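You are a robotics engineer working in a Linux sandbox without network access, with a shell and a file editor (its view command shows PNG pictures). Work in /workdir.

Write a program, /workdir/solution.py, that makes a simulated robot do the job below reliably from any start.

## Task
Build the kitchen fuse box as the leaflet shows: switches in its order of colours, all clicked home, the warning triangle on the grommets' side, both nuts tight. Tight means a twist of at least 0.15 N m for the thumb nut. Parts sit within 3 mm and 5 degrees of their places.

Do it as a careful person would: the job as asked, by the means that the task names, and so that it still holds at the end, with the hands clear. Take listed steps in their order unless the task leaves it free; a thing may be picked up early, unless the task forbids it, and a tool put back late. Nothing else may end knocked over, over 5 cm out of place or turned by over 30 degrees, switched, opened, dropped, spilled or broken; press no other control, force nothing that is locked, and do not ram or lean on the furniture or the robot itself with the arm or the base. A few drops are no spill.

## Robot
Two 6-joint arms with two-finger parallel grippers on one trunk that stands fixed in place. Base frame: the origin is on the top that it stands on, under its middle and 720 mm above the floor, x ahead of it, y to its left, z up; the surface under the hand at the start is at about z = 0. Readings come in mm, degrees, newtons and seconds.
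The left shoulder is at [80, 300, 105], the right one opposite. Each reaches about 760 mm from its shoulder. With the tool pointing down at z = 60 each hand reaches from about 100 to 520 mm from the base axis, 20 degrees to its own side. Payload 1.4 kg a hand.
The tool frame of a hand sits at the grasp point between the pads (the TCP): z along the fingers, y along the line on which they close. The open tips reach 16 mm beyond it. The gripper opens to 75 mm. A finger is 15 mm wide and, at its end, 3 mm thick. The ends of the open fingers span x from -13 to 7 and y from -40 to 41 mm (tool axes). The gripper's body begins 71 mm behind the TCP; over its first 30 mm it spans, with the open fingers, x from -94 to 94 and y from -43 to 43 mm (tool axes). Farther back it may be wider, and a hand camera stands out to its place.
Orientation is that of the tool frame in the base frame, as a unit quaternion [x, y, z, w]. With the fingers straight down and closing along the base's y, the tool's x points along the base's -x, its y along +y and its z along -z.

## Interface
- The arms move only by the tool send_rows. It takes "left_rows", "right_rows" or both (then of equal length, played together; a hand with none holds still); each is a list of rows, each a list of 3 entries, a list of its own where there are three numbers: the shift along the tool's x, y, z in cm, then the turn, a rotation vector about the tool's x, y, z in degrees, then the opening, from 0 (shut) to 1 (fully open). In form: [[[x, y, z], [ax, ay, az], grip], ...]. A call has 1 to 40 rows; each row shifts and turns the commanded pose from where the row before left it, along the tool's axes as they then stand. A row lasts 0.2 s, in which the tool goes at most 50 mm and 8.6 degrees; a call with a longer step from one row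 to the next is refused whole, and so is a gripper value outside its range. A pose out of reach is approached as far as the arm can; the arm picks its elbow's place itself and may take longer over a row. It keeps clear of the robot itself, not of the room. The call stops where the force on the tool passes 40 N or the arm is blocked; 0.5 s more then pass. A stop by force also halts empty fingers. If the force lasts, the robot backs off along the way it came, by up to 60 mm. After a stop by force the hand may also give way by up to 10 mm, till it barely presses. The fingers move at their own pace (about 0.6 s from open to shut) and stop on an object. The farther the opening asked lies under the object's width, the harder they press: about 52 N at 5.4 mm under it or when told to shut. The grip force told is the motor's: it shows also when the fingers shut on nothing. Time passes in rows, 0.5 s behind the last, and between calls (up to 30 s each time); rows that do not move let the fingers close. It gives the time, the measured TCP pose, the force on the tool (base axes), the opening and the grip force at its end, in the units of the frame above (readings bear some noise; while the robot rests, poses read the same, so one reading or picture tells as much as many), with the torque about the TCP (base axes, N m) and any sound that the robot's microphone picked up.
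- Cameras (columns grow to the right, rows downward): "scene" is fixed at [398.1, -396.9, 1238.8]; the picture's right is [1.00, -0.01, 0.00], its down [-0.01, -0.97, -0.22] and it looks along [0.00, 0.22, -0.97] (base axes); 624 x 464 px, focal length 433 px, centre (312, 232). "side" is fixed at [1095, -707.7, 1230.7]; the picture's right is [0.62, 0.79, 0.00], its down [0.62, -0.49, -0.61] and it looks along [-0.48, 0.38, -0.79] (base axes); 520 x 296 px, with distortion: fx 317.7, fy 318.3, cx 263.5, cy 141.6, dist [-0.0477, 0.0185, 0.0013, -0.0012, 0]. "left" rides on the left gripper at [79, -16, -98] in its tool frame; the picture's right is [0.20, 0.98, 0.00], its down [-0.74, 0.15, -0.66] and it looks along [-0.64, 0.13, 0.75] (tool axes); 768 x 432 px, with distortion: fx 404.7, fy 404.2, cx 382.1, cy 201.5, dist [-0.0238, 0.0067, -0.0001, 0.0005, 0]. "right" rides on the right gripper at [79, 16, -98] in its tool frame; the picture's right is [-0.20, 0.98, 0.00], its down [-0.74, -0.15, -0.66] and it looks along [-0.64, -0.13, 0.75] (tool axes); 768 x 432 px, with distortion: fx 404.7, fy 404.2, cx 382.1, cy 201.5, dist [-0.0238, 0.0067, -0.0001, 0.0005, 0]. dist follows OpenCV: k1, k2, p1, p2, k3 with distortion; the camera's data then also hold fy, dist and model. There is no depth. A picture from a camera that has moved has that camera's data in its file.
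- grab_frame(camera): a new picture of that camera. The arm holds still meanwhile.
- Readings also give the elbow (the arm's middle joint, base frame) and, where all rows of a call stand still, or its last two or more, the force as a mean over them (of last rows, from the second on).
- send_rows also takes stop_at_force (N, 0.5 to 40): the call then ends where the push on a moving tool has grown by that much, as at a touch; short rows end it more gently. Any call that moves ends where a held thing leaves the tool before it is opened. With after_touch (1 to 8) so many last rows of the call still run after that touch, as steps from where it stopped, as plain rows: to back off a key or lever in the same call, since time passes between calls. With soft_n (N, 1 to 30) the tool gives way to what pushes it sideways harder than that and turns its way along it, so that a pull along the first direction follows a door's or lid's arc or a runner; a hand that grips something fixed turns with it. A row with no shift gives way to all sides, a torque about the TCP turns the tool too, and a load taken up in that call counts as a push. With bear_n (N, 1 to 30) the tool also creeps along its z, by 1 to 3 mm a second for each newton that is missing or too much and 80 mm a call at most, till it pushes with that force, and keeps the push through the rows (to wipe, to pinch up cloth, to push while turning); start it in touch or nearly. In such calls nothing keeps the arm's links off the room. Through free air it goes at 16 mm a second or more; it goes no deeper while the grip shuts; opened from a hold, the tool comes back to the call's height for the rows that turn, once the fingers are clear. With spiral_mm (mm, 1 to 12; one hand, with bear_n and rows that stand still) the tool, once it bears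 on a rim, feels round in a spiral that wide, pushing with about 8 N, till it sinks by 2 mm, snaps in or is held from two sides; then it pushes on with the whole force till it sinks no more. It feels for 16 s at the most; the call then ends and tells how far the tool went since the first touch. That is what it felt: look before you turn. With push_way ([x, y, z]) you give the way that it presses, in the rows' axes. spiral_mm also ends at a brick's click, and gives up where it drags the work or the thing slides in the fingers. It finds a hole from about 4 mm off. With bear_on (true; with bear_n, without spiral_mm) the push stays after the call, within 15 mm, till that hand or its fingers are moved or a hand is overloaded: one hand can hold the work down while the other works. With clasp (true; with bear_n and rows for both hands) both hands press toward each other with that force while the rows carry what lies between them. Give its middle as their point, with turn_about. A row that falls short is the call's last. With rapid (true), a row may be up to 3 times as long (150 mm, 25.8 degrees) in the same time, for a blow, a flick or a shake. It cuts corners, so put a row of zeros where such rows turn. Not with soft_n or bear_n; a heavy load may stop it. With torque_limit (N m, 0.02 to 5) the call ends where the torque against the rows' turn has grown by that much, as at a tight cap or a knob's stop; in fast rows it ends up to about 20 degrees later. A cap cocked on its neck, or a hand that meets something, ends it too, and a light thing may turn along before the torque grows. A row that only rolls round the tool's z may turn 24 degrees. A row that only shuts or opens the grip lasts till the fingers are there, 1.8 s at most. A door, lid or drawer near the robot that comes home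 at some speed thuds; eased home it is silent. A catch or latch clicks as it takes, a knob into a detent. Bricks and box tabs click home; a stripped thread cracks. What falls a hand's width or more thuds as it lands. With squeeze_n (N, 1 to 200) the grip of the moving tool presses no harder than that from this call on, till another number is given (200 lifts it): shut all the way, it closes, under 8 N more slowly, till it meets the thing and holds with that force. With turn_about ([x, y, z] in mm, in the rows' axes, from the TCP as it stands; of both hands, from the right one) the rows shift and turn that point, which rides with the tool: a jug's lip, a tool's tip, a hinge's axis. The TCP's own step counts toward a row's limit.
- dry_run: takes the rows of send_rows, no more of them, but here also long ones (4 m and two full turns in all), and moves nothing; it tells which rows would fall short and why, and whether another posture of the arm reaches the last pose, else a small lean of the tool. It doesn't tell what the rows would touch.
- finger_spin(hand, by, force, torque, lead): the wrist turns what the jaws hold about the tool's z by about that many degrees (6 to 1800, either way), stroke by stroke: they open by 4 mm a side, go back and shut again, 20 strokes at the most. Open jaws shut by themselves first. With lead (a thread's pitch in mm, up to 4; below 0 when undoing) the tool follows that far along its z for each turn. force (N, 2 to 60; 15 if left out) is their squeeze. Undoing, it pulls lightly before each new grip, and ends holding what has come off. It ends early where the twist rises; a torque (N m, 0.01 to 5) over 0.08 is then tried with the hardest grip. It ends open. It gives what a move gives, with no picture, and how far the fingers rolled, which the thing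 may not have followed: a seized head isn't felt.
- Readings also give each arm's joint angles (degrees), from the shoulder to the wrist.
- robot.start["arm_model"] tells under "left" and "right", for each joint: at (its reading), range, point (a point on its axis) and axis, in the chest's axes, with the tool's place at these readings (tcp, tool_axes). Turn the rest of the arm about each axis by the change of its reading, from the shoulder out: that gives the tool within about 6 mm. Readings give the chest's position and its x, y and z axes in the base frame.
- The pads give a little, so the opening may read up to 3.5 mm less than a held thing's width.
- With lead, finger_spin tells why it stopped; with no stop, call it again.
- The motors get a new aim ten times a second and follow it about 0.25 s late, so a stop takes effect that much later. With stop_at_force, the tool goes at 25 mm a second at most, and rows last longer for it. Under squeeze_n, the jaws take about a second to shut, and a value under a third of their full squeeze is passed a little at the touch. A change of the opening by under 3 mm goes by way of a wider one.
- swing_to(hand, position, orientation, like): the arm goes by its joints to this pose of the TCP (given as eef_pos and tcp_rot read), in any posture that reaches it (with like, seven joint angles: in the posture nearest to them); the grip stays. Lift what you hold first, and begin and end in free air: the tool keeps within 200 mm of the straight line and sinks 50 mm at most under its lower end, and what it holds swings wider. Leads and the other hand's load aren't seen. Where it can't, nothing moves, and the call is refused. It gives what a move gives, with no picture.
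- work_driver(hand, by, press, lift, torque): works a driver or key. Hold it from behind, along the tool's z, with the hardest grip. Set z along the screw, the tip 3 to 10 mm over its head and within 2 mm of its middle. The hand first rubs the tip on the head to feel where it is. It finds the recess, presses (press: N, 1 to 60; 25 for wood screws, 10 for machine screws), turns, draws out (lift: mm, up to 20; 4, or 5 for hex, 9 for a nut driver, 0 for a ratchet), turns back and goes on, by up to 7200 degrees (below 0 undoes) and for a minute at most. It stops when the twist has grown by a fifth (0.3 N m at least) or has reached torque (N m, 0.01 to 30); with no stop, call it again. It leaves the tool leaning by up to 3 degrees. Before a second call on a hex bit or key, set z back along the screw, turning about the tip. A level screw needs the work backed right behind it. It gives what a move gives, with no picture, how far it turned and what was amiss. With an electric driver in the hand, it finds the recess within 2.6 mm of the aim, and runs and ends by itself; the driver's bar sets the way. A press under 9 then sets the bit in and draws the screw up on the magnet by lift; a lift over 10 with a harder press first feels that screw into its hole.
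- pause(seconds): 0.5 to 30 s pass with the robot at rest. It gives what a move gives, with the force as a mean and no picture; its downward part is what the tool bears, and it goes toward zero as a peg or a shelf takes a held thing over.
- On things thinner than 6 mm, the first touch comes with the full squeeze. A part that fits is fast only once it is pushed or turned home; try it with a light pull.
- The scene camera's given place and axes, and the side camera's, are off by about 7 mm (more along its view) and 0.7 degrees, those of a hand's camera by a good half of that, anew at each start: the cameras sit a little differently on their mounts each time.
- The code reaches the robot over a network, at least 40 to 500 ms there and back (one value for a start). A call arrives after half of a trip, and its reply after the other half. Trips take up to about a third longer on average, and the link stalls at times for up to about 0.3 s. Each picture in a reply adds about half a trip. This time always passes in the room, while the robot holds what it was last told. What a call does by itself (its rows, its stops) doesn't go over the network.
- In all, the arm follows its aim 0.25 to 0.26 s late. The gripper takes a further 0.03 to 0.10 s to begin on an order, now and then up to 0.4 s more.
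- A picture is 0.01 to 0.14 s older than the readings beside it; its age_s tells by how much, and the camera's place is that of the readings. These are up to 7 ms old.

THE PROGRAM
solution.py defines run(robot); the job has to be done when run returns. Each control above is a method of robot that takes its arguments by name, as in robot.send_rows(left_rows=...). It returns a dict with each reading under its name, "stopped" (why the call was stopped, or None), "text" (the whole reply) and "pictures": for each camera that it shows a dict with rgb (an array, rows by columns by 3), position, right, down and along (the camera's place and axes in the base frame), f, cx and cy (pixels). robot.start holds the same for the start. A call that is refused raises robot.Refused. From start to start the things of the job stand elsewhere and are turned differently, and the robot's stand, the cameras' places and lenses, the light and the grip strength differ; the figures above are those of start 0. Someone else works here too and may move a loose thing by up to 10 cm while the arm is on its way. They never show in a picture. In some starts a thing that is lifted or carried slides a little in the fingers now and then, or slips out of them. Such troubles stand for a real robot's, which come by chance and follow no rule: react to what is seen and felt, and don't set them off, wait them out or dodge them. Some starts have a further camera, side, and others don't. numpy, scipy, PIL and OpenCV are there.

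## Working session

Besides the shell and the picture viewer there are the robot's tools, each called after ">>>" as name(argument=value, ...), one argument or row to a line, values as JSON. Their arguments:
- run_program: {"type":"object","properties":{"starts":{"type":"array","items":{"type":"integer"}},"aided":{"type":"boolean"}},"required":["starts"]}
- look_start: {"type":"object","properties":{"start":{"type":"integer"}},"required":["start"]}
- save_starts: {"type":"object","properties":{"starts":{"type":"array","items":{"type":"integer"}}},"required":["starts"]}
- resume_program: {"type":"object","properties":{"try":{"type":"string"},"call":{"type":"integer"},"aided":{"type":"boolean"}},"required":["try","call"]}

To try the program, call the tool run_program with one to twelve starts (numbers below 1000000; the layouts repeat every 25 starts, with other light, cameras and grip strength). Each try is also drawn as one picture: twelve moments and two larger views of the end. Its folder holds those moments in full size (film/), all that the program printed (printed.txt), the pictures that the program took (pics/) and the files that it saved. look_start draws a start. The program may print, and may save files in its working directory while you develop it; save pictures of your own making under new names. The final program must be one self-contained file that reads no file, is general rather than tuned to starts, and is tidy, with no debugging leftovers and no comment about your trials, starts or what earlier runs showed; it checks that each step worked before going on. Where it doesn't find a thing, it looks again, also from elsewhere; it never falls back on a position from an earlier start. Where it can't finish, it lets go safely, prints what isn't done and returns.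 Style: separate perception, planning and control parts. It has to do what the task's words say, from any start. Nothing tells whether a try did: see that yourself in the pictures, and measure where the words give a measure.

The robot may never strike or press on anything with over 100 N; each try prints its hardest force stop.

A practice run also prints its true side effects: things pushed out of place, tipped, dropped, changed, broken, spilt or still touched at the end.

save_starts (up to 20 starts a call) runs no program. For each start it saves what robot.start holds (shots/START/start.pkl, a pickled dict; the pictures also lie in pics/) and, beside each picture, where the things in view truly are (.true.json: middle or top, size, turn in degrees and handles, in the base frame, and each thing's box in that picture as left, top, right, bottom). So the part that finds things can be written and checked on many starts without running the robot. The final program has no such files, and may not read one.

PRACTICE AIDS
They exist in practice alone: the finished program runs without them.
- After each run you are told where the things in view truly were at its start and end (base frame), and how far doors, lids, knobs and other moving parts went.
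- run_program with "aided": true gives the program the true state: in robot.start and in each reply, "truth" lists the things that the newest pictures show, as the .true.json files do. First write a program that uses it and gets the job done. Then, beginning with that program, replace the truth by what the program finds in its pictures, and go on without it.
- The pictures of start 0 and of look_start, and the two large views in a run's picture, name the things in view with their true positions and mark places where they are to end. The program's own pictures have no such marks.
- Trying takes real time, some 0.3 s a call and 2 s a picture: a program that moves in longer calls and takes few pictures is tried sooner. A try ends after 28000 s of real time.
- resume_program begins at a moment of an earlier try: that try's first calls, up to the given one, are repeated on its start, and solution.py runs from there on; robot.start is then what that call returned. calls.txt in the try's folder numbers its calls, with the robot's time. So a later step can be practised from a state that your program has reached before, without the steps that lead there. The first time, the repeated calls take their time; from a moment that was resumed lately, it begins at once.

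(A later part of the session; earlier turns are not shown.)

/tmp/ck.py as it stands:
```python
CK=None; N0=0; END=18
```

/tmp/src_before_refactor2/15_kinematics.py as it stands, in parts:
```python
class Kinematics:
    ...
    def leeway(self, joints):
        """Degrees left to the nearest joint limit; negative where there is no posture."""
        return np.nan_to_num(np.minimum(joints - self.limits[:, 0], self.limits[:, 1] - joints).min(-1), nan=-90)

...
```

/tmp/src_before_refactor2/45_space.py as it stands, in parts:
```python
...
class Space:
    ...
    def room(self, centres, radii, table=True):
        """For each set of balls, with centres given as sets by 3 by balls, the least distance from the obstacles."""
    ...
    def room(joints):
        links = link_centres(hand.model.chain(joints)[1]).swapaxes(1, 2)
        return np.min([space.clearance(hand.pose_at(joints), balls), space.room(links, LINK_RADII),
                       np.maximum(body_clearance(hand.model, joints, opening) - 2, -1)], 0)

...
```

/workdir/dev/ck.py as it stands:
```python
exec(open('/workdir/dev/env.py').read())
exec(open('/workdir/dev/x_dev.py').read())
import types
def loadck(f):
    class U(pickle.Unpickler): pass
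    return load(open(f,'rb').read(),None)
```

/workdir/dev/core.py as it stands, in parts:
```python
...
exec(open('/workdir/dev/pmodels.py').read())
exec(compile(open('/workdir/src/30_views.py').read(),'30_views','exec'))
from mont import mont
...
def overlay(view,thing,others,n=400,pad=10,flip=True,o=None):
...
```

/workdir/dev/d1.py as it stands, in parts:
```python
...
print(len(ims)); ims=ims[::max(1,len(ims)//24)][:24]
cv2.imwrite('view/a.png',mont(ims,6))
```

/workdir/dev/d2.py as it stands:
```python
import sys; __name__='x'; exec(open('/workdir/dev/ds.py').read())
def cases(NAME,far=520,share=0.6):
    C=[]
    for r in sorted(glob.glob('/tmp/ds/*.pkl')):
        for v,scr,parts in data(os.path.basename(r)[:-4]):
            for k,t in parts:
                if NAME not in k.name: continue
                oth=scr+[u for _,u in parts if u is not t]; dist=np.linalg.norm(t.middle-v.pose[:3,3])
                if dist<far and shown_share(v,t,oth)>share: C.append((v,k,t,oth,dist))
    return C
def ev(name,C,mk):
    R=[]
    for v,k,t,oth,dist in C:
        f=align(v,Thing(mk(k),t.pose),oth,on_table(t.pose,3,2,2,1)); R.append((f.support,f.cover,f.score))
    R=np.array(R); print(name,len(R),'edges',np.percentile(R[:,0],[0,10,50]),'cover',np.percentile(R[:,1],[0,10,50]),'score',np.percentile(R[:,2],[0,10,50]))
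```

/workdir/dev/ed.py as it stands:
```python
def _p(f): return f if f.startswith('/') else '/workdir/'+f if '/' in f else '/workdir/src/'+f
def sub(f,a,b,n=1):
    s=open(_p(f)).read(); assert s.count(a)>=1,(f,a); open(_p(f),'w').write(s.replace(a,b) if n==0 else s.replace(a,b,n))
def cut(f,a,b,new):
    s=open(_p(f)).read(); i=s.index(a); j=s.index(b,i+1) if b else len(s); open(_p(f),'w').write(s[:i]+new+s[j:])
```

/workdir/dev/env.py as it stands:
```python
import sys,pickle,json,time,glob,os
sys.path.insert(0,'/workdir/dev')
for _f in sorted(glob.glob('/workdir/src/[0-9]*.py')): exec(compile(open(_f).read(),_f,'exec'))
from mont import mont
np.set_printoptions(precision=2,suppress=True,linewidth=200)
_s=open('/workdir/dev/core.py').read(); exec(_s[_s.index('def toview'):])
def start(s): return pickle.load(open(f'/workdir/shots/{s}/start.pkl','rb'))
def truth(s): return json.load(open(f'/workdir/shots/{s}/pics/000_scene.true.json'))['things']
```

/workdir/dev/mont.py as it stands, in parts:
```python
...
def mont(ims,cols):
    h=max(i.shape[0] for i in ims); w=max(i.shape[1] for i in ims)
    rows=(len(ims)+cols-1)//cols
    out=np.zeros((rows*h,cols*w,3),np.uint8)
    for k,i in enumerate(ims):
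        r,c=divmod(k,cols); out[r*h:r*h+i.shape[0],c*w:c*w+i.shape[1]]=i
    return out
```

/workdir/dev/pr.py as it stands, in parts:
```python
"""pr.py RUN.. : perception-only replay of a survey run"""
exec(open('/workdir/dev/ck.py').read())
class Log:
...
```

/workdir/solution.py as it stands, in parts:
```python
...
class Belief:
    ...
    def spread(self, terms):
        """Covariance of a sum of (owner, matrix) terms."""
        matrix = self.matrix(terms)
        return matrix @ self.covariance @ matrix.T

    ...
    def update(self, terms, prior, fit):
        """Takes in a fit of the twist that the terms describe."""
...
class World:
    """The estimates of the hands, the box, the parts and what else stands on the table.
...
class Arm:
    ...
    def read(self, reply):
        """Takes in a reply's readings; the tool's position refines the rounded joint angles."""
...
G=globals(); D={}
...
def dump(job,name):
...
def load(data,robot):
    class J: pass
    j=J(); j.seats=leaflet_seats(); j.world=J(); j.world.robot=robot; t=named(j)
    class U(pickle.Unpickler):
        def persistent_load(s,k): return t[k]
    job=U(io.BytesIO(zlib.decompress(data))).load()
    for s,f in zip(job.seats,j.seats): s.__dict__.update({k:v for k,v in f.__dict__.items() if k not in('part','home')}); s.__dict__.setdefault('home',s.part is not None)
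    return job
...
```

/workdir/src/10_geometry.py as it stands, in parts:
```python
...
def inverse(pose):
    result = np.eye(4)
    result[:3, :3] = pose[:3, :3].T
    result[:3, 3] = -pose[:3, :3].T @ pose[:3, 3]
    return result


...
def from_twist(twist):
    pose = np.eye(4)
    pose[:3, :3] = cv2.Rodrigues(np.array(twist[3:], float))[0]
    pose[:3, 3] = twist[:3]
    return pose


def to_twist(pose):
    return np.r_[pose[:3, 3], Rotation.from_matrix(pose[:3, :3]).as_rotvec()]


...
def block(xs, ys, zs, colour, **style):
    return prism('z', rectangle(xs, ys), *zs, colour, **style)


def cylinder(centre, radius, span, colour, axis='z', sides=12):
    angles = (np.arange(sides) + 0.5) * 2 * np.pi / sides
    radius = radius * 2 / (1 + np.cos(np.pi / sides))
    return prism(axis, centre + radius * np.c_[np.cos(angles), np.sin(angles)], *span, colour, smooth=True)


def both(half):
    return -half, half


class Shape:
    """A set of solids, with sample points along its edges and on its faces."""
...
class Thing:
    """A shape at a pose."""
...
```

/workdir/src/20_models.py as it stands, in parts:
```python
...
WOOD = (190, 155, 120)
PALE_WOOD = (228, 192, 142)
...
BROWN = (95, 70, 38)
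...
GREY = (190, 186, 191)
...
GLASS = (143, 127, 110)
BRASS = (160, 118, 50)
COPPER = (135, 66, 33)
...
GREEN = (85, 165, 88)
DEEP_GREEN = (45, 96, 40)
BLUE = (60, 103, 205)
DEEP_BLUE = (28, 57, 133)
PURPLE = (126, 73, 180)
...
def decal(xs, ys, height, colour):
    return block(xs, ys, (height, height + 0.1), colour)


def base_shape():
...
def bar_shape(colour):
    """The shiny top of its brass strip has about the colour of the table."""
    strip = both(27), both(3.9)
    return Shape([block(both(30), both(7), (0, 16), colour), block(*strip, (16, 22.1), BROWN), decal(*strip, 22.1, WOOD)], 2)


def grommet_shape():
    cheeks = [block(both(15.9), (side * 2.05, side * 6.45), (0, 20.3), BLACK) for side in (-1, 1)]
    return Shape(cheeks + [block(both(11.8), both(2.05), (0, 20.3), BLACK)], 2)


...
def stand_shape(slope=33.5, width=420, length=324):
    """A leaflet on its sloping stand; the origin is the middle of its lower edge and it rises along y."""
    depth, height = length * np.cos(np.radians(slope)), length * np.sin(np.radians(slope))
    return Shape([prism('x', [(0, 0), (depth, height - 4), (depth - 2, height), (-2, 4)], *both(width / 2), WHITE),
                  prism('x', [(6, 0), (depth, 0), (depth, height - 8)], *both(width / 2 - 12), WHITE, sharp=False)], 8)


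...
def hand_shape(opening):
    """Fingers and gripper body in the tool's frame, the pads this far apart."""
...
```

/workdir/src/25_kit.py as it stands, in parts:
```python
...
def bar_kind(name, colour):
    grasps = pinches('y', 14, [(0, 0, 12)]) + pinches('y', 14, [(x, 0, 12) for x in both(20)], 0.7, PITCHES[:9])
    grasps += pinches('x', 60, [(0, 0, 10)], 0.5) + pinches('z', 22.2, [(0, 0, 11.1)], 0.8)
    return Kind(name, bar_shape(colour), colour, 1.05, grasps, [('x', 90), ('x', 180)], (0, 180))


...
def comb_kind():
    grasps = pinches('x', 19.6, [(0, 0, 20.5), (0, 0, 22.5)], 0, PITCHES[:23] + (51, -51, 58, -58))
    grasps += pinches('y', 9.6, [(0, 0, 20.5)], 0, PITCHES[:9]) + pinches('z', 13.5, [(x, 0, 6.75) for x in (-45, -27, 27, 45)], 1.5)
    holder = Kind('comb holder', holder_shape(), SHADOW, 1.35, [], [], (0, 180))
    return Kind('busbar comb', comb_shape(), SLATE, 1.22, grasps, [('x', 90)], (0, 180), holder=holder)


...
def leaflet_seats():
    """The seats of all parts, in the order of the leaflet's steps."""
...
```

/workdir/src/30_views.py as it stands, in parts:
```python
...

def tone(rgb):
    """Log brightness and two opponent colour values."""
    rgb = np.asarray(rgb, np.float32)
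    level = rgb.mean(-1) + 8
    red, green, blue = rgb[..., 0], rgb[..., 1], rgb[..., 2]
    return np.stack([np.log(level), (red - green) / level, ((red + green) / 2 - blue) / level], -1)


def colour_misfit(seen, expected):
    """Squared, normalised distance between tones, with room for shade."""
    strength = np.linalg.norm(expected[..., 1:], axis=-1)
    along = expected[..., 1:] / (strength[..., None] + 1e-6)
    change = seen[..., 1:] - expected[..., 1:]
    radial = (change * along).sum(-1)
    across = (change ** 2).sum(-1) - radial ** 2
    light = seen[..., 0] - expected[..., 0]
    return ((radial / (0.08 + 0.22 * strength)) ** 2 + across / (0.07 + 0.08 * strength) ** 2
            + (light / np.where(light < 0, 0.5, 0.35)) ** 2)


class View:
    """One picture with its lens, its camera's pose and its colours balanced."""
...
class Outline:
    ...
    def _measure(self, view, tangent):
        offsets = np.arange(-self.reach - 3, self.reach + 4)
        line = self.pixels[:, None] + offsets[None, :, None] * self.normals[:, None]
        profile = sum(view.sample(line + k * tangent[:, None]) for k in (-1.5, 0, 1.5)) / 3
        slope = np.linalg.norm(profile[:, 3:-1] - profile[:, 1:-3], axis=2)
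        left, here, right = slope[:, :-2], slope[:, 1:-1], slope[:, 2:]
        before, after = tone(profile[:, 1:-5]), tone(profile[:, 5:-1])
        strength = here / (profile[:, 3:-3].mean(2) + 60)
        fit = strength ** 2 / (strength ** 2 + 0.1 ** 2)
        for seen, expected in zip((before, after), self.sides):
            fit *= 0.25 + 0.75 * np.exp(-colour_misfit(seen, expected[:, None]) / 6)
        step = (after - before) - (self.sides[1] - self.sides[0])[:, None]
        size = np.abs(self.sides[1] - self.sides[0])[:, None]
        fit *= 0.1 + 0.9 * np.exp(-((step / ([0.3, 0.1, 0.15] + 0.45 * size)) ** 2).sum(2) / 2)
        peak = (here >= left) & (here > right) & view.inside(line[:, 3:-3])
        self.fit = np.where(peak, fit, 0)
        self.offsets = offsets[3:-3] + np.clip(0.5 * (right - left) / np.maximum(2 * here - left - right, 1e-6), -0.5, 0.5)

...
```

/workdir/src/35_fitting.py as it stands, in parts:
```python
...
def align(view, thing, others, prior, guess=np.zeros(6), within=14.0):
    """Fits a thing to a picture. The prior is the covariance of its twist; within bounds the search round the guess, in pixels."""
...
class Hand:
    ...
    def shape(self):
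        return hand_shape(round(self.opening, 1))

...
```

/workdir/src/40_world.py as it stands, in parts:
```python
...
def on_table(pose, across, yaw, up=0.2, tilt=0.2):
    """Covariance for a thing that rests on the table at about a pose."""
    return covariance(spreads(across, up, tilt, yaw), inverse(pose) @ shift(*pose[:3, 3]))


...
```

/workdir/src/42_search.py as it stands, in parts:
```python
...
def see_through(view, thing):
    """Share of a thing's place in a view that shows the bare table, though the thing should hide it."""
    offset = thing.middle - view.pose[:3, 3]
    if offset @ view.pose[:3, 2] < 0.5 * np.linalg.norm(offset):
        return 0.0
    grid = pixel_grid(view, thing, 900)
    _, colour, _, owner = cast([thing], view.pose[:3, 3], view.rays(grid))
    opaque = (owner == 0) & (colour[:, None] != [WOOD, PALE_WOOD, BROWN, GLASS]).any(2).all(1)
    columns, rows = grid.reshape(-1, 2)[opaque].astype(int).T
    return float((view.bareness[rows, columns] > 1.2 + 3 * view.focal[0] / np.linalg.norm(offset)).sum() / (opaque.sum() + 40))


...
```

View /workdir/runs/028_start1/film.png

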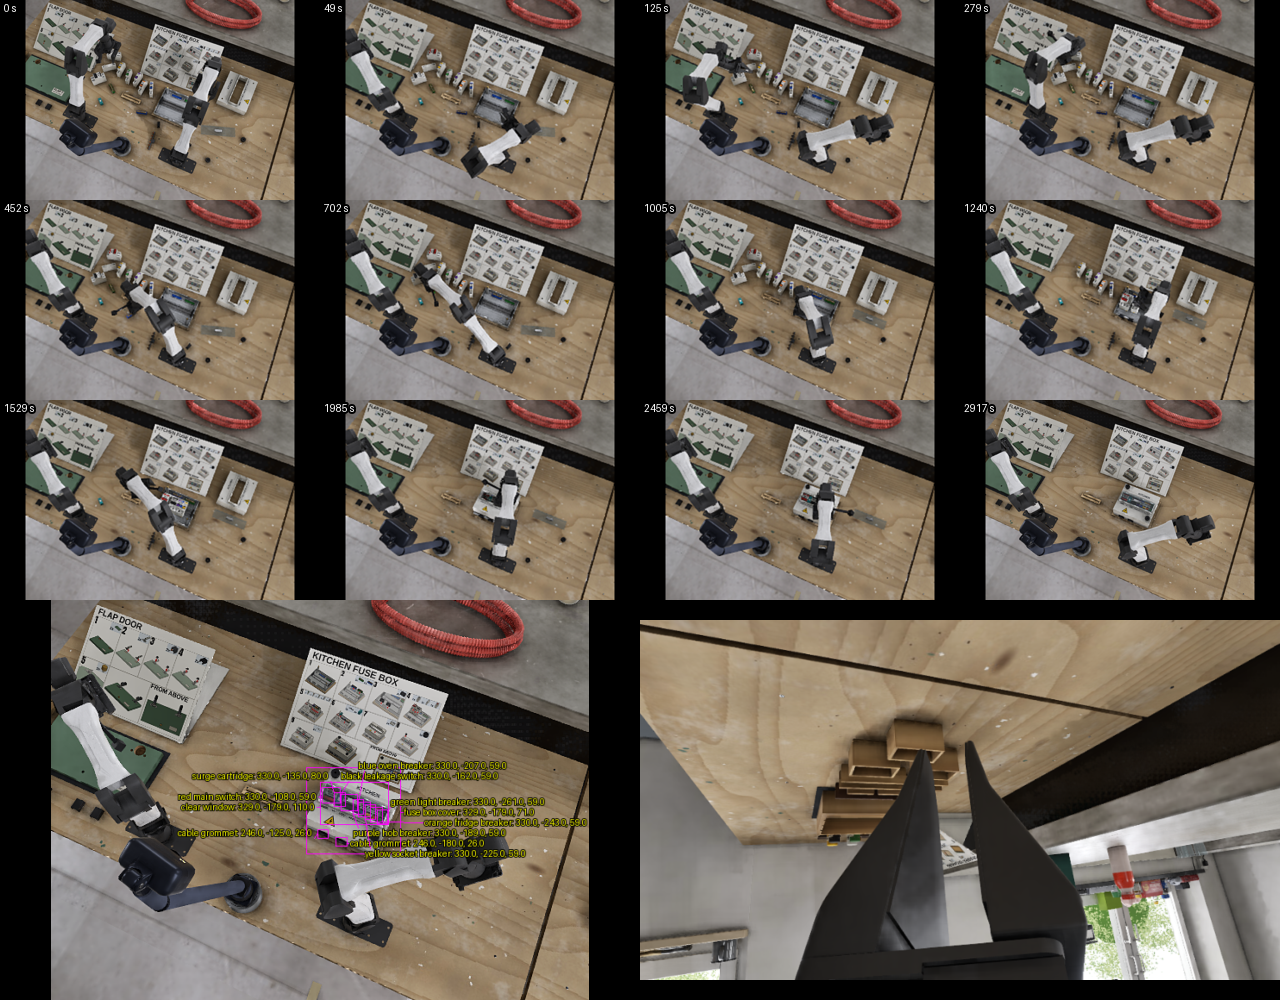

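```bash
cd /workdir
grep -E "fit (blue neutral|green earth)" runs/028_start{1,6}/trace.txt | sed 's/runs.028_start//; s/trace.txt: *//; s/neutral bar\|earth bar//' | cut -c1-120 | awk 'NR%2==1' | head -50
```

```text
1/[63 t=207] fit blue  edges 0.22 of 271, colours 0.53 [-0.65 -1.29  0.06  0.01  0.02 -0.17] BAD est-true [-6.1  3.1 -0.
1/[103 t=329] fit blue  edges 0.20 of 243, colours 0.65 [-0.86  2.1   0.04  0.11  0.    0.24] BAD est-true [-4.2  2.1 -0
1/[106 t=339] fit blue  edges 0.34 of 280, colours 0.59 [ 1.03 -3.59 -0.1  -0.23 -0.01 -0.11]  est-true [-1.9 -3.9 -1. ]
1/[114 t=360] fit blue  edges 0.23 of 196, colours 0.49 [ 5.43 -0.36  4.22  0.07 -4.41  2.05] BAD est-true [-2.3  8.9 -0
1/[120 t=382] fit blue  edges 0.21 of 201, colours 0.48 [ 9.34 -1.25  0.06  0.29 -0.13  0.75] BAD est-true [ 2.1  2.9 -0
1/[133 t=414] fit blue  edges 0.45 of 265, colours 0.68 [-1.75 -1.7  -0.02 -0.15 -0.07 -0.74]  est-true [-1.5  1.8 -0.9]
1/[140 t=430] fit blue  edges 0.30 of 208, colours 0.64 [ 1.67  0.59  2.75 -0.56 -3.71 -0.1 ]  est-true [-3.5  0.9  2.3]
1/[142 t=433] fit blue  edges 0.25 of 210, colours 0.67 [ 0.04 -0.5   0.08 -1.52 -0.14 -0.09] BAD est-true [-3.2  1.7  2
1/[156 t=461] fit blue  edges 0.82 of 277, colours 0.76 [ 0.74 -0.05  0.21  0.34 -0.06  1.44]  est-true [-2.   0.2 -0.8]
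1/[165 t=480] fit blue  edges 0.27 of 212, colours 0.58 [ 0.89  0.54  0.89 -1.05 -1.7  -0.02] BAD est-true [-2.7 -0.1  0
1/[170 t=494] fit blue  edges 0.24 of 220, colours 0.56 [ 0.74  1.11  0.87  0.4  -3.33 -0.44] BAD est-true [-0.8  1.8  0
1/[179 t=509] fit blue  edges 0.74 of 277, colours 0.73 [ 0.33 -1.46  0.31  0.16 -0.08  4.35]  est-true [-0.7 -0.9 -0.8]
1/[189 t=533] fit blue  edges 0.29 of 201, colours 0.77 [ 1.2   0.37  1.62 -0.85 -0.58  0.36]  est-true [-3.   2.5  0.3]
1/[191 t=536] fit blue  edges 0.20 of 195, colours 0.66 [ 2.11  0.34  1.66 -0.82 -8.47 -1.49] BAD est-true [-3.2  2.3  0
1/[205 t=569] fit blue  edges 0.63 of 219, colours 0.64 [ 1.6  -2.01  0.11  0.01 -0.02 -0.34]  est-true [ 2.   4.4 -0.9]
1/[217 t=599] fit blue  edges 0.34 of 201, colours 0.75 [-0.14 -0.93  0.72 -0.13  0.46  0.1 ]  est-true [-1.8  2.4  0.1]
1/[226 t=614] fit blue  edges 0.22 of 194, colours 0.78 [ 0.07 -0.09 -0.19  0.1   0.2   0.06] BAD est-true [-1.6  3.6 -0
1/[228 t=616] fit blue  edges 0.28 of 209, colours 0.76 [-2.31  0.42 -0.7   2.94  4.2  -1.42]  est-true [-1.6  2.1 -1. ]
1/[238 t=632] fit blue  edges 0.30 of 167, colours 0.77 [ 2.21  0.03 -1.12  4.06 -0.65  1.  ]  est-true [-0.6  4.1 -2.2]
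1/[247 t=653] fit blue  edges 0.70 of 196, colours 0.76 [-0.32  0.42  1.46  0.98  0.06  0.17]  est-true [-3.1  1.3  2.5]
1/[259 t=676] fit green  edges 0.57 of 255, colours 0.80 [-0.55  0.65 -0.15 -0.29  0.01  0.43]  est-true [-3.2  1.3 -0.9
1/[275 t=712] fit green  edges 0.51 of 155, colours 0.79 [-0.58 -0.63  0.93  0.36  0.85 -0.09]  est-true [-1.8  1.8  1. 
1/[285 t=728] fit green  edges 0.40 of 218, colours 0.81 [-0.68  0.34  1.68  0.25  1.5   0.51]  est-true [-1.9  1.3  0.9
6/[42 t=121] fit blue  edges 0.19 of 293, colours 0.82 [-1.49 -0.83 -0.03  0.11 -0.01 -0.44] BAD est-true [-4.2  1.3 -0.
6/[70 t=214] fit blue  edges 0.26 of 297, colours 0.74 [-0.25 -0.31 -0.2  -0.01 -0.03 -0.21] BAD est-true [-3.  -0.2 -0.
6/[123 t=365] fit blue  edges 0.65 of 266, colours 0.75 [-0.38  0.1  -0.27  1.36 -0.03  0.27]  est-true [-1.5 -2.9 -1. ]
6/[131 t=382] fit blue  edges 0.36 of 212, colours 0.59 [ 0.45  0.68  0.26 -0.22  0.27  0.01]  est-true [-4.3 -2.2  1.6]
6/[133 t=385] fit blue  edges 0.33 of 210, colours 0.59 [-0.24  0.51 -0.48  0.69  0.64 -0.32] BAD est-true [-4.7 -2.5  0
6/[138 t=398] fit blue  edges 0.31 of 216, colours 0.58 [-0.09  1.58 -5.28  1.72 -0.08  0.23] BAD est-true [-3.3 -1.9 -1
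6/[150 t=425] fit blue  edges 0.48 of 273, colours 0.66 [ 1.55  1.19 -0.01 -0.08 -0.04  0.42]  est-true [-4.8 -1.  -0.9]
6/[159 t=450] fit blue  edges 0.30 of 226, colours 0.58 [-0.88 -0.92 -0.61 -0.7   0.44 -0.13] BAD est-true [-3.5 -5.   0
6/[164 t=461] fit blue  edges 0.25 of 236, colours 0.58 [-0.38 -2.36 -7.17 -1.41  5.61 -0.5 ] BAD est-true [-6.3 -2.4 -0
6/[177 t=491] fit blue  edges 0.48 of 295, colours 0.77 [-2.07 -0.05 -0.17 -0.11  0.07  0.01]  est-true [-3.6 -1.4 -0.9]
6/[187 t=511] fit blue  edges 0.30 of 220, colours 0.73 [-0.33  0.13 -0.2   0.09  0.22  0.03]  est-true [-4.1 -1.4  0.4]
6/[199 t=532] fit blue  edges 0.48 of 246, colours 0.81 [ 1.18  0.1   0.22  0.29 -0.38  0.09]  est-true [-3.7 -3.   0.6]
6/[213 t=563] fit blue  edges 0.80 of 258, colours 0.81 [ 0.53 -0.25  2.18 -2.11 -0.57  0.07]  est-true [-3.9 -3.   2.2]
6/[220 t=583] fit green  edges 0.30 of 295, colours 0.70 [ 1.09 -0.08 -0.17 -0.06  0.01 -0.06]  est-true [-4.  -1.1 -0.4
6/[228 t=605] fit green  edges 0.20 of 226, colours 0.60 [-0.21 -0.45  0.51 -0.41  3.28 -0.31] BAD est-true [-3.8 -3.5  
6/[234 t=625] fit green  edges 0.28 of 234, colours 0.56 [ 0.62 -0.71 -2.29  0.4   4.57 -0.18] BAD est-true [-4.  -2.3  
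6/[247 t=654] fit green  edges 0.33 of 295, colours 0.74 [-0.72  0.69 -0.04  0.26 -0.15 -0.09]  est-true [-3.5 -3.2 -0.9
6/[254 t=671] fit green  edges 0.17 of 227, colours 0.66 [-2.92  0.64 -2.39 -1.58 -0.14  0.42] BAD est-true [-4.4 -1.8 -
6/[259 t=686] fit green  edges 0.25 of 232, colours 0.59 [-1.4   0.75 -2.7  -1.32  0.62  0.17] BAD est-true [-2.9 -1.1 -
6/[271 t=710] fit green  edges 0.34 of 248, colours 0.76 [-0.15  0.34  0.33 -0.11  0.03 -0.36]  est-true [-1.9 -2.2 -0.8
6/[279 t=729] fit green  edges 0.11 of 227, colours 0.48 [-0.22  1.63  0.58  4.41  0.04  0.01] BAD est-true [ 1.5 -1.5  
6/[284 t=743] fit green  edges 0.39 of 235, colours 0.72 [ -0.46  -6.67   0.44 -15.16   0.67   0.32]  est-true [-1.4 -2.
6/[297 t=769] fit green  edges 0.35 of 248, colours 0.71 [ 0.   -0.93  0.71  0.08  0.16  0.18]  est-true [-3.5 -1.7 -0.7
6/[304 t=788] fit green  edges 0.32 of 230, colours 0.64 [  0.87 -10.71   2.2  -10.29   0.37  -0.19]  est-true [ 5.2 -0.
6/[306 t=792] fit green  edges 0.09 of 225, colours 0.63 [-0.51  8.01 -7.55 20.51  0.91 -1.08] BAD est-true [ 4.9 -0.8  
6/[321 t=830] fit green  edges 0.55 of 255, colours 0.76 [-0.5   0.56  0.01  0.15 -0.01  0.55]  est-true [-3.  -2.1 -0.9
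6/[330 t=850] fit green  edges 0.22 of 211, colours 0.56 [-0.44  0.16  1.14  0.08  0.19  0.1 ] BAD est-true [-3.7 -1.7  
```

```bash
cd /workdir; ls runs/028_start1 | tr '\n' ' ' | cut -c1-600; cp solution.py /tmp/sol028.py; cat > dev/rp.py <<'E'
"""rp.py SOLUTION RUN.. : exact replay of a run with the solution that made it; dumps all fits of parts to /tmp/cases/RUN.pkl"""
import sys,os,pickle,glob,cv2
SOL,RUNS=sys.argv[1],sys.argv[2:]
class Refused(Exception): pass
class Play:
    Refused=Refused
    def __init__(s,d):
        s.log=pickle.load(open(d+'/log.pkl','rb')); s.start=s.log[0][2]; s.i=0
        pics=sorted((f for f in glob.glob(d+'/pics/*.png') if not f.split('/')[-1].startswith('000')),key=lambda f:int(f.split('/')[-1].split('_')[0]))
        s.pics=dict(zip([i for i,l in enumerate(s.log) if l[0]=='grab_frame'],pics))
    def __getattr__(s,n):
        def call(**k):
            s.i+=1
            if s.i>=len(s.log) or s.log[s.i][0]!=n: print('DIVERGED',s.i,n,file=sys.__stdout__); raise SystemExit
            o=s.log[s.i][2]
            if o=='refused': raise Refused()
            if n=='grab_frame': s.file=s.pics[s.i]; o=dict(o,pictures={k['camera']:dict(s.start['pictures'][k['camera']],rgb=cv2.imread(s.file)[:,:,::-1])})
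            return o
        return call
for d in RUNS:
    d=os.path.abspath(d); G={'__name__':'sol'}; exec(compile(open(SOL).read(),SOL,'exec'),G); r=Play(d); C=[]; World=G['World']; old=World.refine
    G['dump']=lambda *a: None
    def refine(w,v,p,guess=None):
        if not hasattr(v,'file'): v.file=r.file
        terms=p.terms()+G['carried'](v.camera.terms(),G['inverse'](v.pose)@p.pose,-1)
        c=dict(n=r.i,file=v.file,pose=v.pose,gains=v.gains,lens={a:b for a,b in r.start['pictures'][v.file.split('_')[-1][:-4]].items() if a!='rgb'},name=p.kind.name if p.kind else 'box',thing=p.pose,guess=guess,prior=w.belief.spread(terms)+w.NOISE,
               hands=[(h.opening,h.pose) for h in w.hands],box=w.box.pose,parts=[(q.kind.name,q.pose) for q in w.parts if q is not p],scenery=[t.pose for t in w.scenery],
               state='loose' if p.parent is None else 'seat' if p.parent is w.box else 'held',truth=[t for t in G['D']['r'].truth or [] if p.kind and G['match'](p.kind,t['name'])])
        f=old(w,v,p,guess); c.update(fit=(f.support,f.cover,f.size,f.good),twist=f.twist); C.append(c); return f
    World.refine=refine; os.makedirs('/tmp/rp'+d[-3:],exist_ok=True); os.chdir('/tmp/rp'+d[-3:])
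    try: G['run'](r)
    except SystemExit: sys.stdout=sys.__stdout__
    os.chdir('/workdir'); os.makedirs('/tmp/cases',exist_ok=True); pickle.dump(C,open('/tmp/cases/'+os.path.basename(d)+'.pkl','wb')); print(d,len(C),r.i,len(r.log))
E
export OMP_NUM_THREADS=1 OPENBLAS_NUM_THREADS=1; time ( python3 dev/rp.py /tmp/sol028.py runs/028_start1 & python3 dev/rp.py /tmp/sol028.py runs/028_start6 runs/028_start2 runs/028_start0; wait)
```

```text
calls.txt ck_0_97.bin ck_10_633.bin ck_11_666.bin ck_12_696.bin ck_13_745.bin ck_14_804.bin ck_15_869.bin ck_16_1035.bin ck_17_1197.bin ck_18_1234.bin ck_1_256.bin ck_2_285.bin ck_3_313.bin ck_4_411.bin ck_5_442.bin ck_6_493.bin ck_7_527.bin ck_8_556.bin ck_9_583.bin film film.png log.pkl pics printed.txt solution.py trace.txt 
done 18 retries 7|The fuse box is built.|[1237 t=2917] wall 352 robot 4|
/workdir/runs/028_start1 625 1237 1238
Still running in the background as job /tmp/bash_jobs.1000/970239145907 (pid 7137).
```

```bash
cd /workdir; cat > dev/cs.py <<'E'
import sys; ARGS=sys.argv[1:]; sys.argv=sys.argv[:1]; exec(open('/workdir/dev/ck.py').read())
KINDS={k.name:k for k in dict.fromkeys(s.kind for s in leaflet_seats())}; KINDS['comb holder']=KINDS['busbar comb'].holder
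SH={n:k.shape for n,k in KINDS.items()}; SH['box']=base_shape(); STAND=stand_shape()
def cases(pat='*',test=lambda c:True):
    C=[]
    for f in sorted(glob.glob(f'/tmp/cases/{pat}.pkl')):
        for c in pickle.load(open(f,'rb')):
            c['run']=os.path.basename(f)[:-4].replace('_start','.')
            if test(c): C.append(c)
    return C
def scene(c):
    v=View(dict(c['lens'],rgb=cv2.imread(c['file'])[:,:,::-1]),c['gains']); v.pose=c['pose']
    oth=[Thing(hand_shape(round(a,1)),p) for a,p in c['hands']]+[Thing(SH[n],p) for n,p in c['parts']]+([Thing(SH['box'],c['box'])] if c['name']!='box' else [])+[Thing(STAND,p) for p in c['scenery']]
    return v,oth
def refit(c,shape=None):
    v,oth=scene(c); shape=shape or SH[c['name']]
    f=align(v,Thing(shape,c['thing']),oth,c['prior'],np.zeros(6) if c['guess'] is None else to_twist(inverse(c['thing'])@c['guess']))
    return f,v,Thing(shape,c['thing']@from_twist(f.twist)),oth
def sheet(C,out='view/a.png',n=250,cols=6,shape=None,pad=15):
    ims=[]
    for c in C:
        f,v,t,oth=refit(c,shape and shape(c)); im=overlay(v,t,oth,n,pad); cv2.putText(im,f"{c['run']} {c['n']} e{f.support:.2f} c{f.cover:.2f}",(3,14),0,0.45,(0,255,255),1); ims.append(im)
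    cv2.imwrite(out,mont(ims,cols))
E
sleep 100; ls /tmp/cases; cat > /tmp/a.py <<'E'
exec(open('/workdir/dev/cs.py').read())
C=cases('*',lambda c:c['name'].endswith(' bar') and c['state']=='held' and c['prior'][0,0]<9)
print(len(C)); sheet(C[::len(C)//15+1][:15],n=300,cols=5)
E
export OMP_NUM_THREADS=1 OPENBLAS_NUM_THREADS=1; python3 /tmp/a.py
```

```text
028_start0.pkl
028_start1.pkl
028_start2.pkl
028_start6.pkl
61
```

View /workdir/view/a.png

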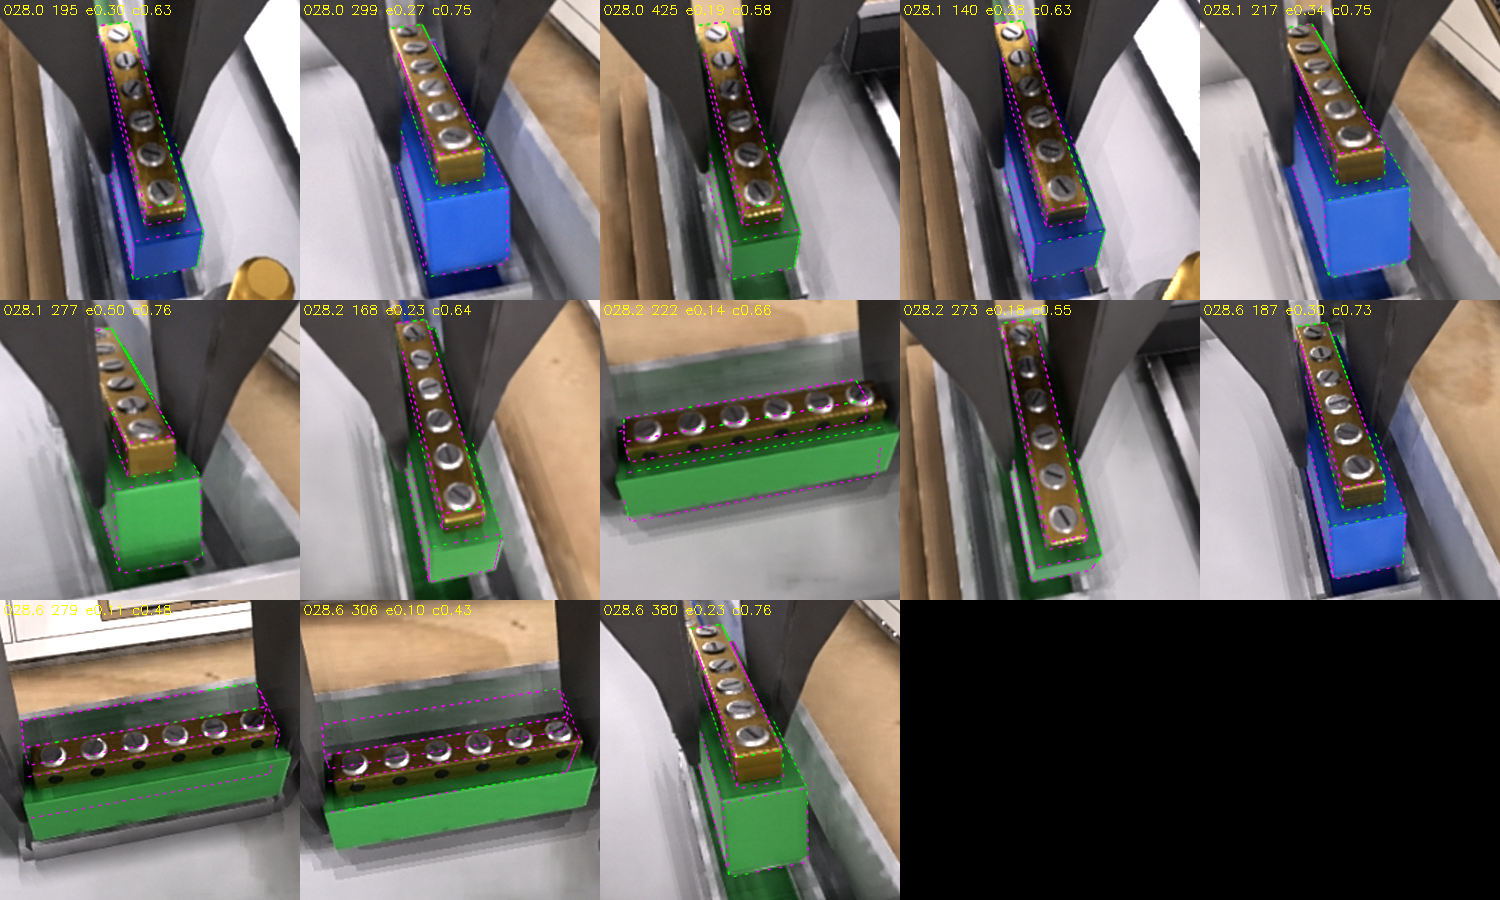

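```bash
cd /workdir; python3 - <<'E'
exec(open('/workdir/dev/ed.py').read())
v='src/30_views.py'
sub(v,'''def colour_misfit(seen, expected):''','''def leeway(tones):
    """How much more than usual the brightness of tones may vary: a strong colour is told by its hue."""
    return LEE * np.maximum(np.linalg.norm(tones[..., 1:], axis=-1) - 0.45, 0)


def colour_misfit(seen, expected):''')
sub(v,"(light / np.where(light < 0, 0.5, 0.35)) ** 2)","(light / (np.where(light < 0, 0.5, 0.35) + leeway(expected))) ** 2)")
sub(v,"""        size = np.abs(self.sides[1] - self.sides[0])[:, None]
        fit *= 0.1 + 0.9 * np.exp(-((step / ([0.3, 0.1, 0.15] + 0.45 * size)) ** 2).sum(2) / 2)""",
"""        room = [0.3, 0.1, 0.15] + 0.45 * np.abs(self.sides[1] - self.sides[0]) + np.outer(np.maximum(*map(leeway, self.sides)), [1, 0, 0])
        fit *= 0.1 + 0.9 * np.exp(-((step / room[:, None]) ** 2).sum(2) / 2)""")
sub(v,"def tone(rgb):","LEE = 0.8\n\n\ndef tone(rgb):")
E
cat > /tmp/a.py <<'E'
import sys; W=int(sys.argv[1]); sys.argv=sys.argv[:1]
exec(open('/workdir/dev/d2.py').read()); S=cases(' bar')[::2]; sev=ev
exec(open('/workdir/dev/cs.py').read())
H=cases('*',lambda c:c['name'].endswith(' bar') and c['state']=='held' and c['prior'][0,0]<9)[::2]
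L=cases('*',lambda c:c['name'].endswith(' bar') and c['state']=='loose' and c['fit'][2]>150 and np.linalg.norm(c['thing'][:3,3]-c['pose'][:3,3])<300)[::3]
def mk(top,side,screws,blue,green):
    @functools.lru_cache
    def f(name):
        sc=[cylinder((9*(i-2.5),0),2.8,(22.2,22.3),screws,sides=8) for i in range(6)] if screws else []
        strip=[block(both(27),both(3.9),(16,22.2),top)] if side is None else [block(both(27),both(3.9),(16,22.1),side),decal(both(27),both(3.9),22.1,top)]
        return Shape([block(both(30),both(7),(0,16),blue if name[0]=='b' else green)]+strip+sc,2)
    return f
def st(R): R=np.array(R); return f'e{np.percentile(R[:,0],[10,50])} c{np.percentile(R[:,1],[10,50])} good {R[:,2].mean():.2f}'
def run(name,f):
    out=name
    for C in (H,L): out+=' | '+st([(x.support,x.cover,x.good) for x in (refit(c,f(c['name']))[0] for c in C)])
    out+=' | '+st([(x.support,x.cover,x.good) for x in (align(v,Thing(f(k.name),t.pose),o,on_table(t.pose,3,2,2,1)) for v,k,t,o,d in S)]); print(out,flush=True)
b,g=(36,76,175),(55,128,58); B2=(150,112,55); SG=(170,160,150)
V=[('old lee0',0,(BRASS,None,GREY,(28,60,145),(45,105,45))),('mid lee0',0,(BRASS,None,GREY,b,g)),('mid .8',.8,(BRASS,None,GREY,b,g)),('mid 1.5',1.5,(BRASS,None,GREY,b,g)),('noscrew .8',.8,(BRASS,None,None,b,g)),('B2 .8',.8,(B2,None,SG,b,g)),('B2 noscrew 1.5',1.5,(B2,None,None,b,g)),('B2 side 1.5',1.5,((165,125,65),(110,78,32),SG,b,g))]
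for n,LEE,a in V[W::2]: run(n,mk(*a))
E
export OMP_NUM_THREADS=1 OPENBLAS_NUM_THREADS=1; python3 /tmp/a.py 0 & python3 /tmp/a.py 1; wait
```

```text
old lee0 | e[0.32 0.4 ] c[0.68 0.72] good 0.90 | e[0.36 0.55] c[0.63 0.73] good 0.97 | e[0.29 0.46] c[0.57 0.67] good 0.84
mid lee0 | e[0.33 0.39] c[0.68 0.74] good 0.90 | e[0.35 0.53] c[0.63 0.72] good 0.97 | e[0.29 0.45] c[0.56 0.66] good 0.84
mid 1.5 | e[0.47 0.55] c[0.76 0.79] good 0.94 | e[0.46 0.68] c[0.67 0.76] good 1.00 | e[0.36 0.54] c[0.57 0.69] good 0.92
mid .8 | e[0.45 0.52] c[0.75 0.78] good 0.94 | e[0.44 0.65] c[0.67 0.75] good 1.00 | e[0.37 0.52] c[0.58 0.69] good 0.92
B2 .8 | e[0.48 0.54] c[0.78 0.82] good 0.94 | e[0.47 0.66] c[0.77 0.82] good 1.00 | e[0.4 0.6] c[0.68 0.78] good 0.96
noscrew .8 | e[0.35 0.45] c[0.69 0.73] good 0.90 | e[0.37 0.59] c[0.64 0.69] good 0.97 | e[0.33 0.53] c[0.58 0.7 ] good 0.92
B2 noscrew 1.5 | e[0.38 0.5 ] c[0.72 0.76] good 0.90 | e[0.41 0.64] c[0.66 0.71] good 1.00 | e[0.37 0.55] c[0.6  0.72] good 0.96
B2 side 1.5 | e[0.44 0.5 ] c[0.75 0.79] good 0.90 | e[0.43 0.62] c[0.74 0.79] good 1.00 | e[0.39 0.57] c[0.67 0.77] good 1.00
```

```bash
cd /workdir; python3 - <<'E'
exec(open('/workdir/dev/ed.py').read())
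v='src/30_views.py'
sub(v,"LEE = 0.8\n\n\n",""); sub(v,"return LEE * np.maximum","return np.maximum")
m='src/20_models.py'
cut(m,'    """The shiny top of its brass','def grommet_shape','''    screws = [cylinder((9 * (i - 2.5), 0), 2.8, (22.2, 22.3), NICKEL, sides=8) for i in range(6)]
    return Shape([block(both(30), both(7), (0, 16), colour), block(both(27), both(3.9), (16, 22.2), BRASS)] + screws, 2)


''')
sub(m,'BRASS = (160, 118, 50)','NICKEL = (170, 160, 150)\nBRASS = (152, 113, 54)')
sub(m,'DEEP_GREEN = (45, 96, 40)','DEEP_GREEN = (52, 120, 54)')
sub(m,'DEEP_BLUE = (28, 57, 133)','DEEP_BLUE = (34, 72, 165)')
sub('src/25_kit.py','colour, 1.05, grasps','colour, 1.15, grasps')
sub('src/42_search.py','[WOOD, PALE_WOOD, BROWN, GLASS]','[WOOD, PALE_WOOD, BROWN, GLASS, BRASS, NICKEL]')
E
t(){ sed -n "/$2/,/$3/p" runs/028_start$1/trace.txt | sed 's/  */ /g; s/edges //; s/colours //; s/est-true/ET/; s/ tilt 0//; s/\[ /[/g' | cut -c1-${4:-150}; }; t 1 "=== seat 13" "=== seat 14"; t 1 "=== seat 16" "=== seat 17" 135 | grep -v "fit box" | awk 'NR<48 || /Trying|MISS|tighten|tight True/'
```

```text
[745 t=1762] === seat 13 surge cartridge wall 2010 robot 1627
 [745 t=1762] take surge cartridge [184. 235. 12.] right slant 33 width 38 at [-4.26 0. 30.64]
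 [748 t=1769] fit surge cartridge 0.53 of 102, 0.95 [-0.33 -0.5 -0.37 -0.03 -0.14 0.45] ET [-2.2 1.5 0.4] yaw -0.2
 [751 t=1778] fit surge cartridge 0.91 of 135, 0.97 [1.95 -2.21 1.28 -0.26 -0.06 -0.76] ET [-3.1 3.9 0.5] yaw -0.9
 settled 0.94 [752 t=1781] off F [-1.0, -3.5, 0.1] w 51.0 
 settled 2.05 [757 t=1790] off F [0.0, -0.1, 0.5] w 51.0 
 [758 t=1791] width 37.3
 [758 t=1791] insert
 [762 t=1799] fit surge cartridge 0.27 of 124, 0.71 [0.46 -0.26 1.36 -0.29 -0.6 -0.5 ] ET [-4.7 -0.7 -5.7] yaw -0.6
 [764 t=1802] fit surge cartridge 0.34 of 119, 0.71 [0.04 0.03 -0.02 0.08 -0.7 -0.19] ET [-4.4 -0.4 -5.2] yaw -0.7 tilt 1
 settled 0.49 [765 t=1804] off [0.25 0.09 28.54 0.19 -0.11 -0.24] F [0.8, -0.6, -0.1] w 37.3 
 push 4 [767 t=1810] off [0.85 0.05 2.82 -0.04 0.01 -0.07] F [0.8, 1.2, 2.3] w 37.3 
 push 8 [768 t=1812] off [0.67 -0.77 1.35 -0.13 -0.23 0.1 ] F [1.9, 0.3, 5.6] w 37.3 
 push 12 [769 t=1813] off [1.6 -0.63 -0.56 -0.32 -0.42 -0.02] F [-0.1, 0.6, 11.0] w 37.3 
 push 16 [770 t=1815] off [1.8 -1.21 -1.25 -0.46 -0.56 0.01] F [-0.8, -1.2, 15.4] w 37.3 
 [772 t=1816] fit surge cartridge 0.29 of 63, 0.67 [-3.76 -0.19 1.84 -0.21 9.71 -0. ] ET [-4. -2.2 -3.6] yaw -0.3 tilt 2
 [774 t=1820] SEATED surge cartridge False [4.14 0.05 2.93 0.08 -9.8 0.04]
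 [777 t=1827] fit surge cartridge 0.62 of 76, 0.97 [-0.3 -0.17 3.9 0.42 -1.29 0.62] ET [-3.8 -2.1 0.2] yaw 0.3 tilt 2
 [777 t=1827] MISS surge cartridge False [3.76 0.21 6.68 -0.4 -8.53 0.62]
Trying again, as the surge cartridge sits badly.
 [777 t=1827] take surge cartridge [326. -137. 85.] right slant 11 width 38 at [-2.19 0. 32.29]
 [780 t=1833] fit surge cartridge 0.63 of 82, 0.97 [1.07 2.11 2.59 3.62 -3.81 1.19] ET [-4.8 -1.6 2.6] yaw 1.3 tilt 2
 [783 t=1840] fit surge cartridge 0.86 of 95, 0.95 [0.78 -0.47 -1.25 -0.08 -3.31 -0.14] ET [-4.6 -1.7 1.4] yaw 1.0 tilt 2
 settled 0.63 [784 t=1842] off F [0.8, 0.0, -0.6] w 50.8 
 settled 0.62 [786 t=1846] off F [0.8, -0.4, -0.2] w 50.8 
 [787 t=1848] width 37.3
 [787 t=1848] insert
 [791 t=1854] fit surge cartridge 0.92 of 97, 0.97 [2.51 -1.46 -1.53 -2.83 -1.62 -0.44] ET [-3.8 -0.1 -1. ] yaw 0.4 tilt 3
 [793 t=1856] fit surge cartridge 0.81 of 91, 0.98 [-0.33 -0.21 0.22 -0.6 0.38 -0.39] ET [-4.3 -0.3 -0.9] yaw -0.8 tilt 2
 settled 0.90 [793 t=1856] off [-0.04 -0.45 27.47 0.41 -0.48 -0.37] F [-1.4, -0.5, -1.2] w 37.3 
 push 4 [795 t=1863] off [-0.35 -0.42 5.6 0.09 0.23 0.05] F [-0.7, 0.3, 3.1] w 37.3 
 push 8 [796 t=1864] off [-1.32 -0.63 5.14 0.12 0.23 0.13] F [0.1, 0.2, 6.8] w 37.3 
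 push 12 [797 t=1866] off [-0.54 -0.5 3.17 -0.19 0.01 0.11] F [0.6, 0.3, 10.1] w 37.3 
 [798] send_rows {} None snap ["right joints allow a turn about the tool's z of: [180.0, -60.0]", 'heard: snap']
 push 16 [798 t=1868] off [-0.84 -0.8 -0.22 -0.45 -0.17 0.19] F [-0.2, -0.1, 14.4] w 37.3 snap
 [801 t=1872] SEATED surge cartridge True [-0.61 -0.3 1.3 -0.33 -0.17 0.04]
 [804 t=1879] fit surge cartridge 0.67 of 82, 0.96 [-0.47 1.51 3.77 2.46 0.22 1.46] ET [-4.7 -0.8 2.3] yaw 1.1 tilt 1
 [804 t=1879] MISS surge cartridge True [0.44 -1.48 3.62 -2.8 -0.39 1.49]
[804 t=1879] === seat 14 fuse box cover wall 2140 robot 1743
[1035 t=2418] === seat 16 thumb nut wall 2674 robot 2250
 [1035 t=2418] take thumb nut [120. -448. 9.] right slant 0 width 24 at [0. 0. 22.5]
 [1039 t=2434] fit thumb nut 0.62 of 82, 0.86 [-0.34 1.14 0.19 -0.02 0.08 -0.6 ] 
 [1042 t=2440] fit thumb nut 0.60 of 82, 0.85 [1.56 2.02 0.62 0.27 -0.25 -1.33] 
 settled 0.27 [1043 t=2442] off F [-1.2, 0.7, -0.8] w 37.5 
 settled 0.26 [1045 t=2446] off F [0.3, 0.9, -0.4] w 37.5 
 [1046 t=2447] width 23.6
 [1046 t=2447] insert
 [1051 t=2462] fit thumb nut 0.82 of 66, 0.94 [0.11 0.12 -0.25 -0.5 0.46 -0.02] 
 [1053 t=2464] fit thumb nut 0.78 of 67, 0.95 [-0.01 -0.04 -0.04 -0.07 0.08 -0.05] 
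 settled 1.04 [1055 t=2467] off [-0.47 0.52 16.28 -0.16 0.35 -128.38] F [0.5, -0.5, -0.7] w 23.6 
 push 3 [1057 t=2472] off [-1.53 1.42 13.04 -0.12 0.9 -127.8 ] F [-0.2, -2.1, 2.1] w 23.6 
 [1059 t=2474] fit thumb nut 0.76 of 67, 0.95 [0.02 0.01 -0. 0.04 -0.03 0.07] 
 settled 0.84 [1061 t=2477] off [-0.1 0.42 15.39 -0. 0.08 -128.51] F [0.4, -0.1, 0.4] w 23.6 
 push 3 [1063 t=2481] off [0.77 -0.03 7.26 0.29 0.05 -128.07] F [0.2, -1.6, 2.4] w 23.6 
 [1064] send_rows {'torque_limit': 0.5} stopped in row 3 (right hand): the torque grew by the amount asked; the commanded pose is now t
 sweep 32 tight True M [-0.1, 0.08, -0.08] j6 -104 52.5 [1065 t=2484] off [2.05 1.1 7.22 0.05 1. -123.32] F [0.1, 1.4, -2.0] w 23.9 
 push -4 [1066 t=2485] off [2.16 2.01 9.62 0.4 1.18 -123.29] F [-1.1, -0.3, -2.4] w 23.9 
 push 0 [1067 t=2487] off [2.84 1.59 8.94 0.16 1.07 -123.51] F [-0.9, 0.8, -1.2] w 23.9 
 [1069 t=2490] SEATED thumb nut False [2.84 1.59 8.94 0.82 0.32 -0. ]
 [1072 t=2494] fit thumb nut 0.91 of 82, 0.94 [-1.83 0.95 2.12 0.07 0.11 0.1 ] 
 [1072 t=2494] MISS thumb nut False [2.15 3.48 10.91 0.93 0.36 -0. ]
Trying again, as the thumb nut sits badly.
 [1072 t=2494] take thumb nut [265. -267. 107.] right slant 0 width 24 at [0. -0. 22.5]
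 [1075 t=2498] fit thumb nut 0.85 of 82, 0.89 [0.05 0.23 0.88 0.11 0.51 0.79] 
 [1078 t=2505] fit thumb nut 0.93 of 82, 0.95 [2.88 -3.72 -2.52 0.28 -0.77 -0.67] 
 settled 0.46 [1079 t=2508] off F [1.2, -0.3, -0.9] w 36.8 
 settled 0.26 [1081 t=2512] off F [-0.1, 1.0, -0.4] w 36.8 
 [1082 t=2513] width 23.7
 [1082 t=2513] insert
 [1086 t=2520] fit thumb nut 0.80 of 67, 0.94 [-0.89 -0.15 -2.17 -0.03 0.04 0.01] 
 [1088 t=2523] fit thumb nut 0.78 of 66, 0.94 [-0.07 0. -0.15 0.04 -0.06 -0. ] 
 settled 0.72 [1088 t=2523] off [0.01 0.36 16.19 0.06 -0.05 31.77] F [1.0, 1.4, 0.0] w 23.6 
 push 3 [1090 t=2528] off [0.23 -0.15 6.61 0.12 -0.31 32.32] F [-2.5, -0.9, 0.7] w 23.6 
 sweep 31 tight False M [-0.15, -0.34, 0.03] j6 108 52.1 [1092 t=2537] off [-2.13 0.38 6.61 0.42 -0.1 160.6 ] F [-1.0, 1.1, -2.9] w 23.
 push -4 [1093 t=2539] off [-2.38 0.79 7.02 0.56 -0.19 160.59] F [-1.0, 0.8, -8.4] w 23.2 
 push 0 [1094 t=2540] off [-1.6 0.57 6.7 0.4 -0.16 160.56] F [1.2, -0.5, -1.6] w 23.3 
 [1096 t=2544] SEATED thumb nut False [-1.6 0.57 6.7 0.16 0.26 0. ]
 [1099 t=2548] fit thumb nut 0.87 of 82, 0.89 [-0.06 -1.68 3.54 0.83 -0.52 0.01] 
 [1099 t=2548] MISS thumb nut False [-0.93 2.15 9.93 -0.48 1.02 0. ]
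 [1099 t=2548] tighten right 0
 [1102 t=2558] fit thumb nut 0.89 of 82, 0.96 [-2.56 -0.13 -2.69 -0.06 0.05 -0.35] 
 settled 0.49 [1103 t=2562] off F [1.3, 0.8, 0.7] w 37.3 
 [1105] send_rows {'torque_limit': 0.11} stopped in row 4 (right hand): the torque grew by the amount asked; the commanded pose is now 
 sweep 32 tight True M [0.09, -0.11, 0.11] j6 -108 14.6 [1106 t=2566] off F [0.0, -1.3, 0.2] w 23.7 
 [1110 t=2570] fit thumb nut 0.85 of 82, 0.95 [-0.58 0.13 -0.11 -0.11 0.17 -0.32] 
 settled 0.40 [1111 t=2572] off F [-0.4, 0.7, -0.8] w 37.6 
 sweep 32 tight True M [0.0, 0.05, -0.02] j6 112 12.4 [1173 t=2781] off F [0.7, -0.1, -0.3] w 24.3 
 sweep 31 tight True M [0.14, -0.46, 0.03] j6 -99 52.6 [1181 t=2803] off F [-1.8, -0.7, -0.3] w 23.8 
 sweep 31 tight True M [0.03, -0.05, -0.03] j6 -101 52.1 [1189 t=2817] off F [1.0, -0.7, -0.5] w 23.6 
 [1197 t=2828] MISS thumb nut True [0.5 -0.82 2.34 -0.09 -0.02 0. ]
```

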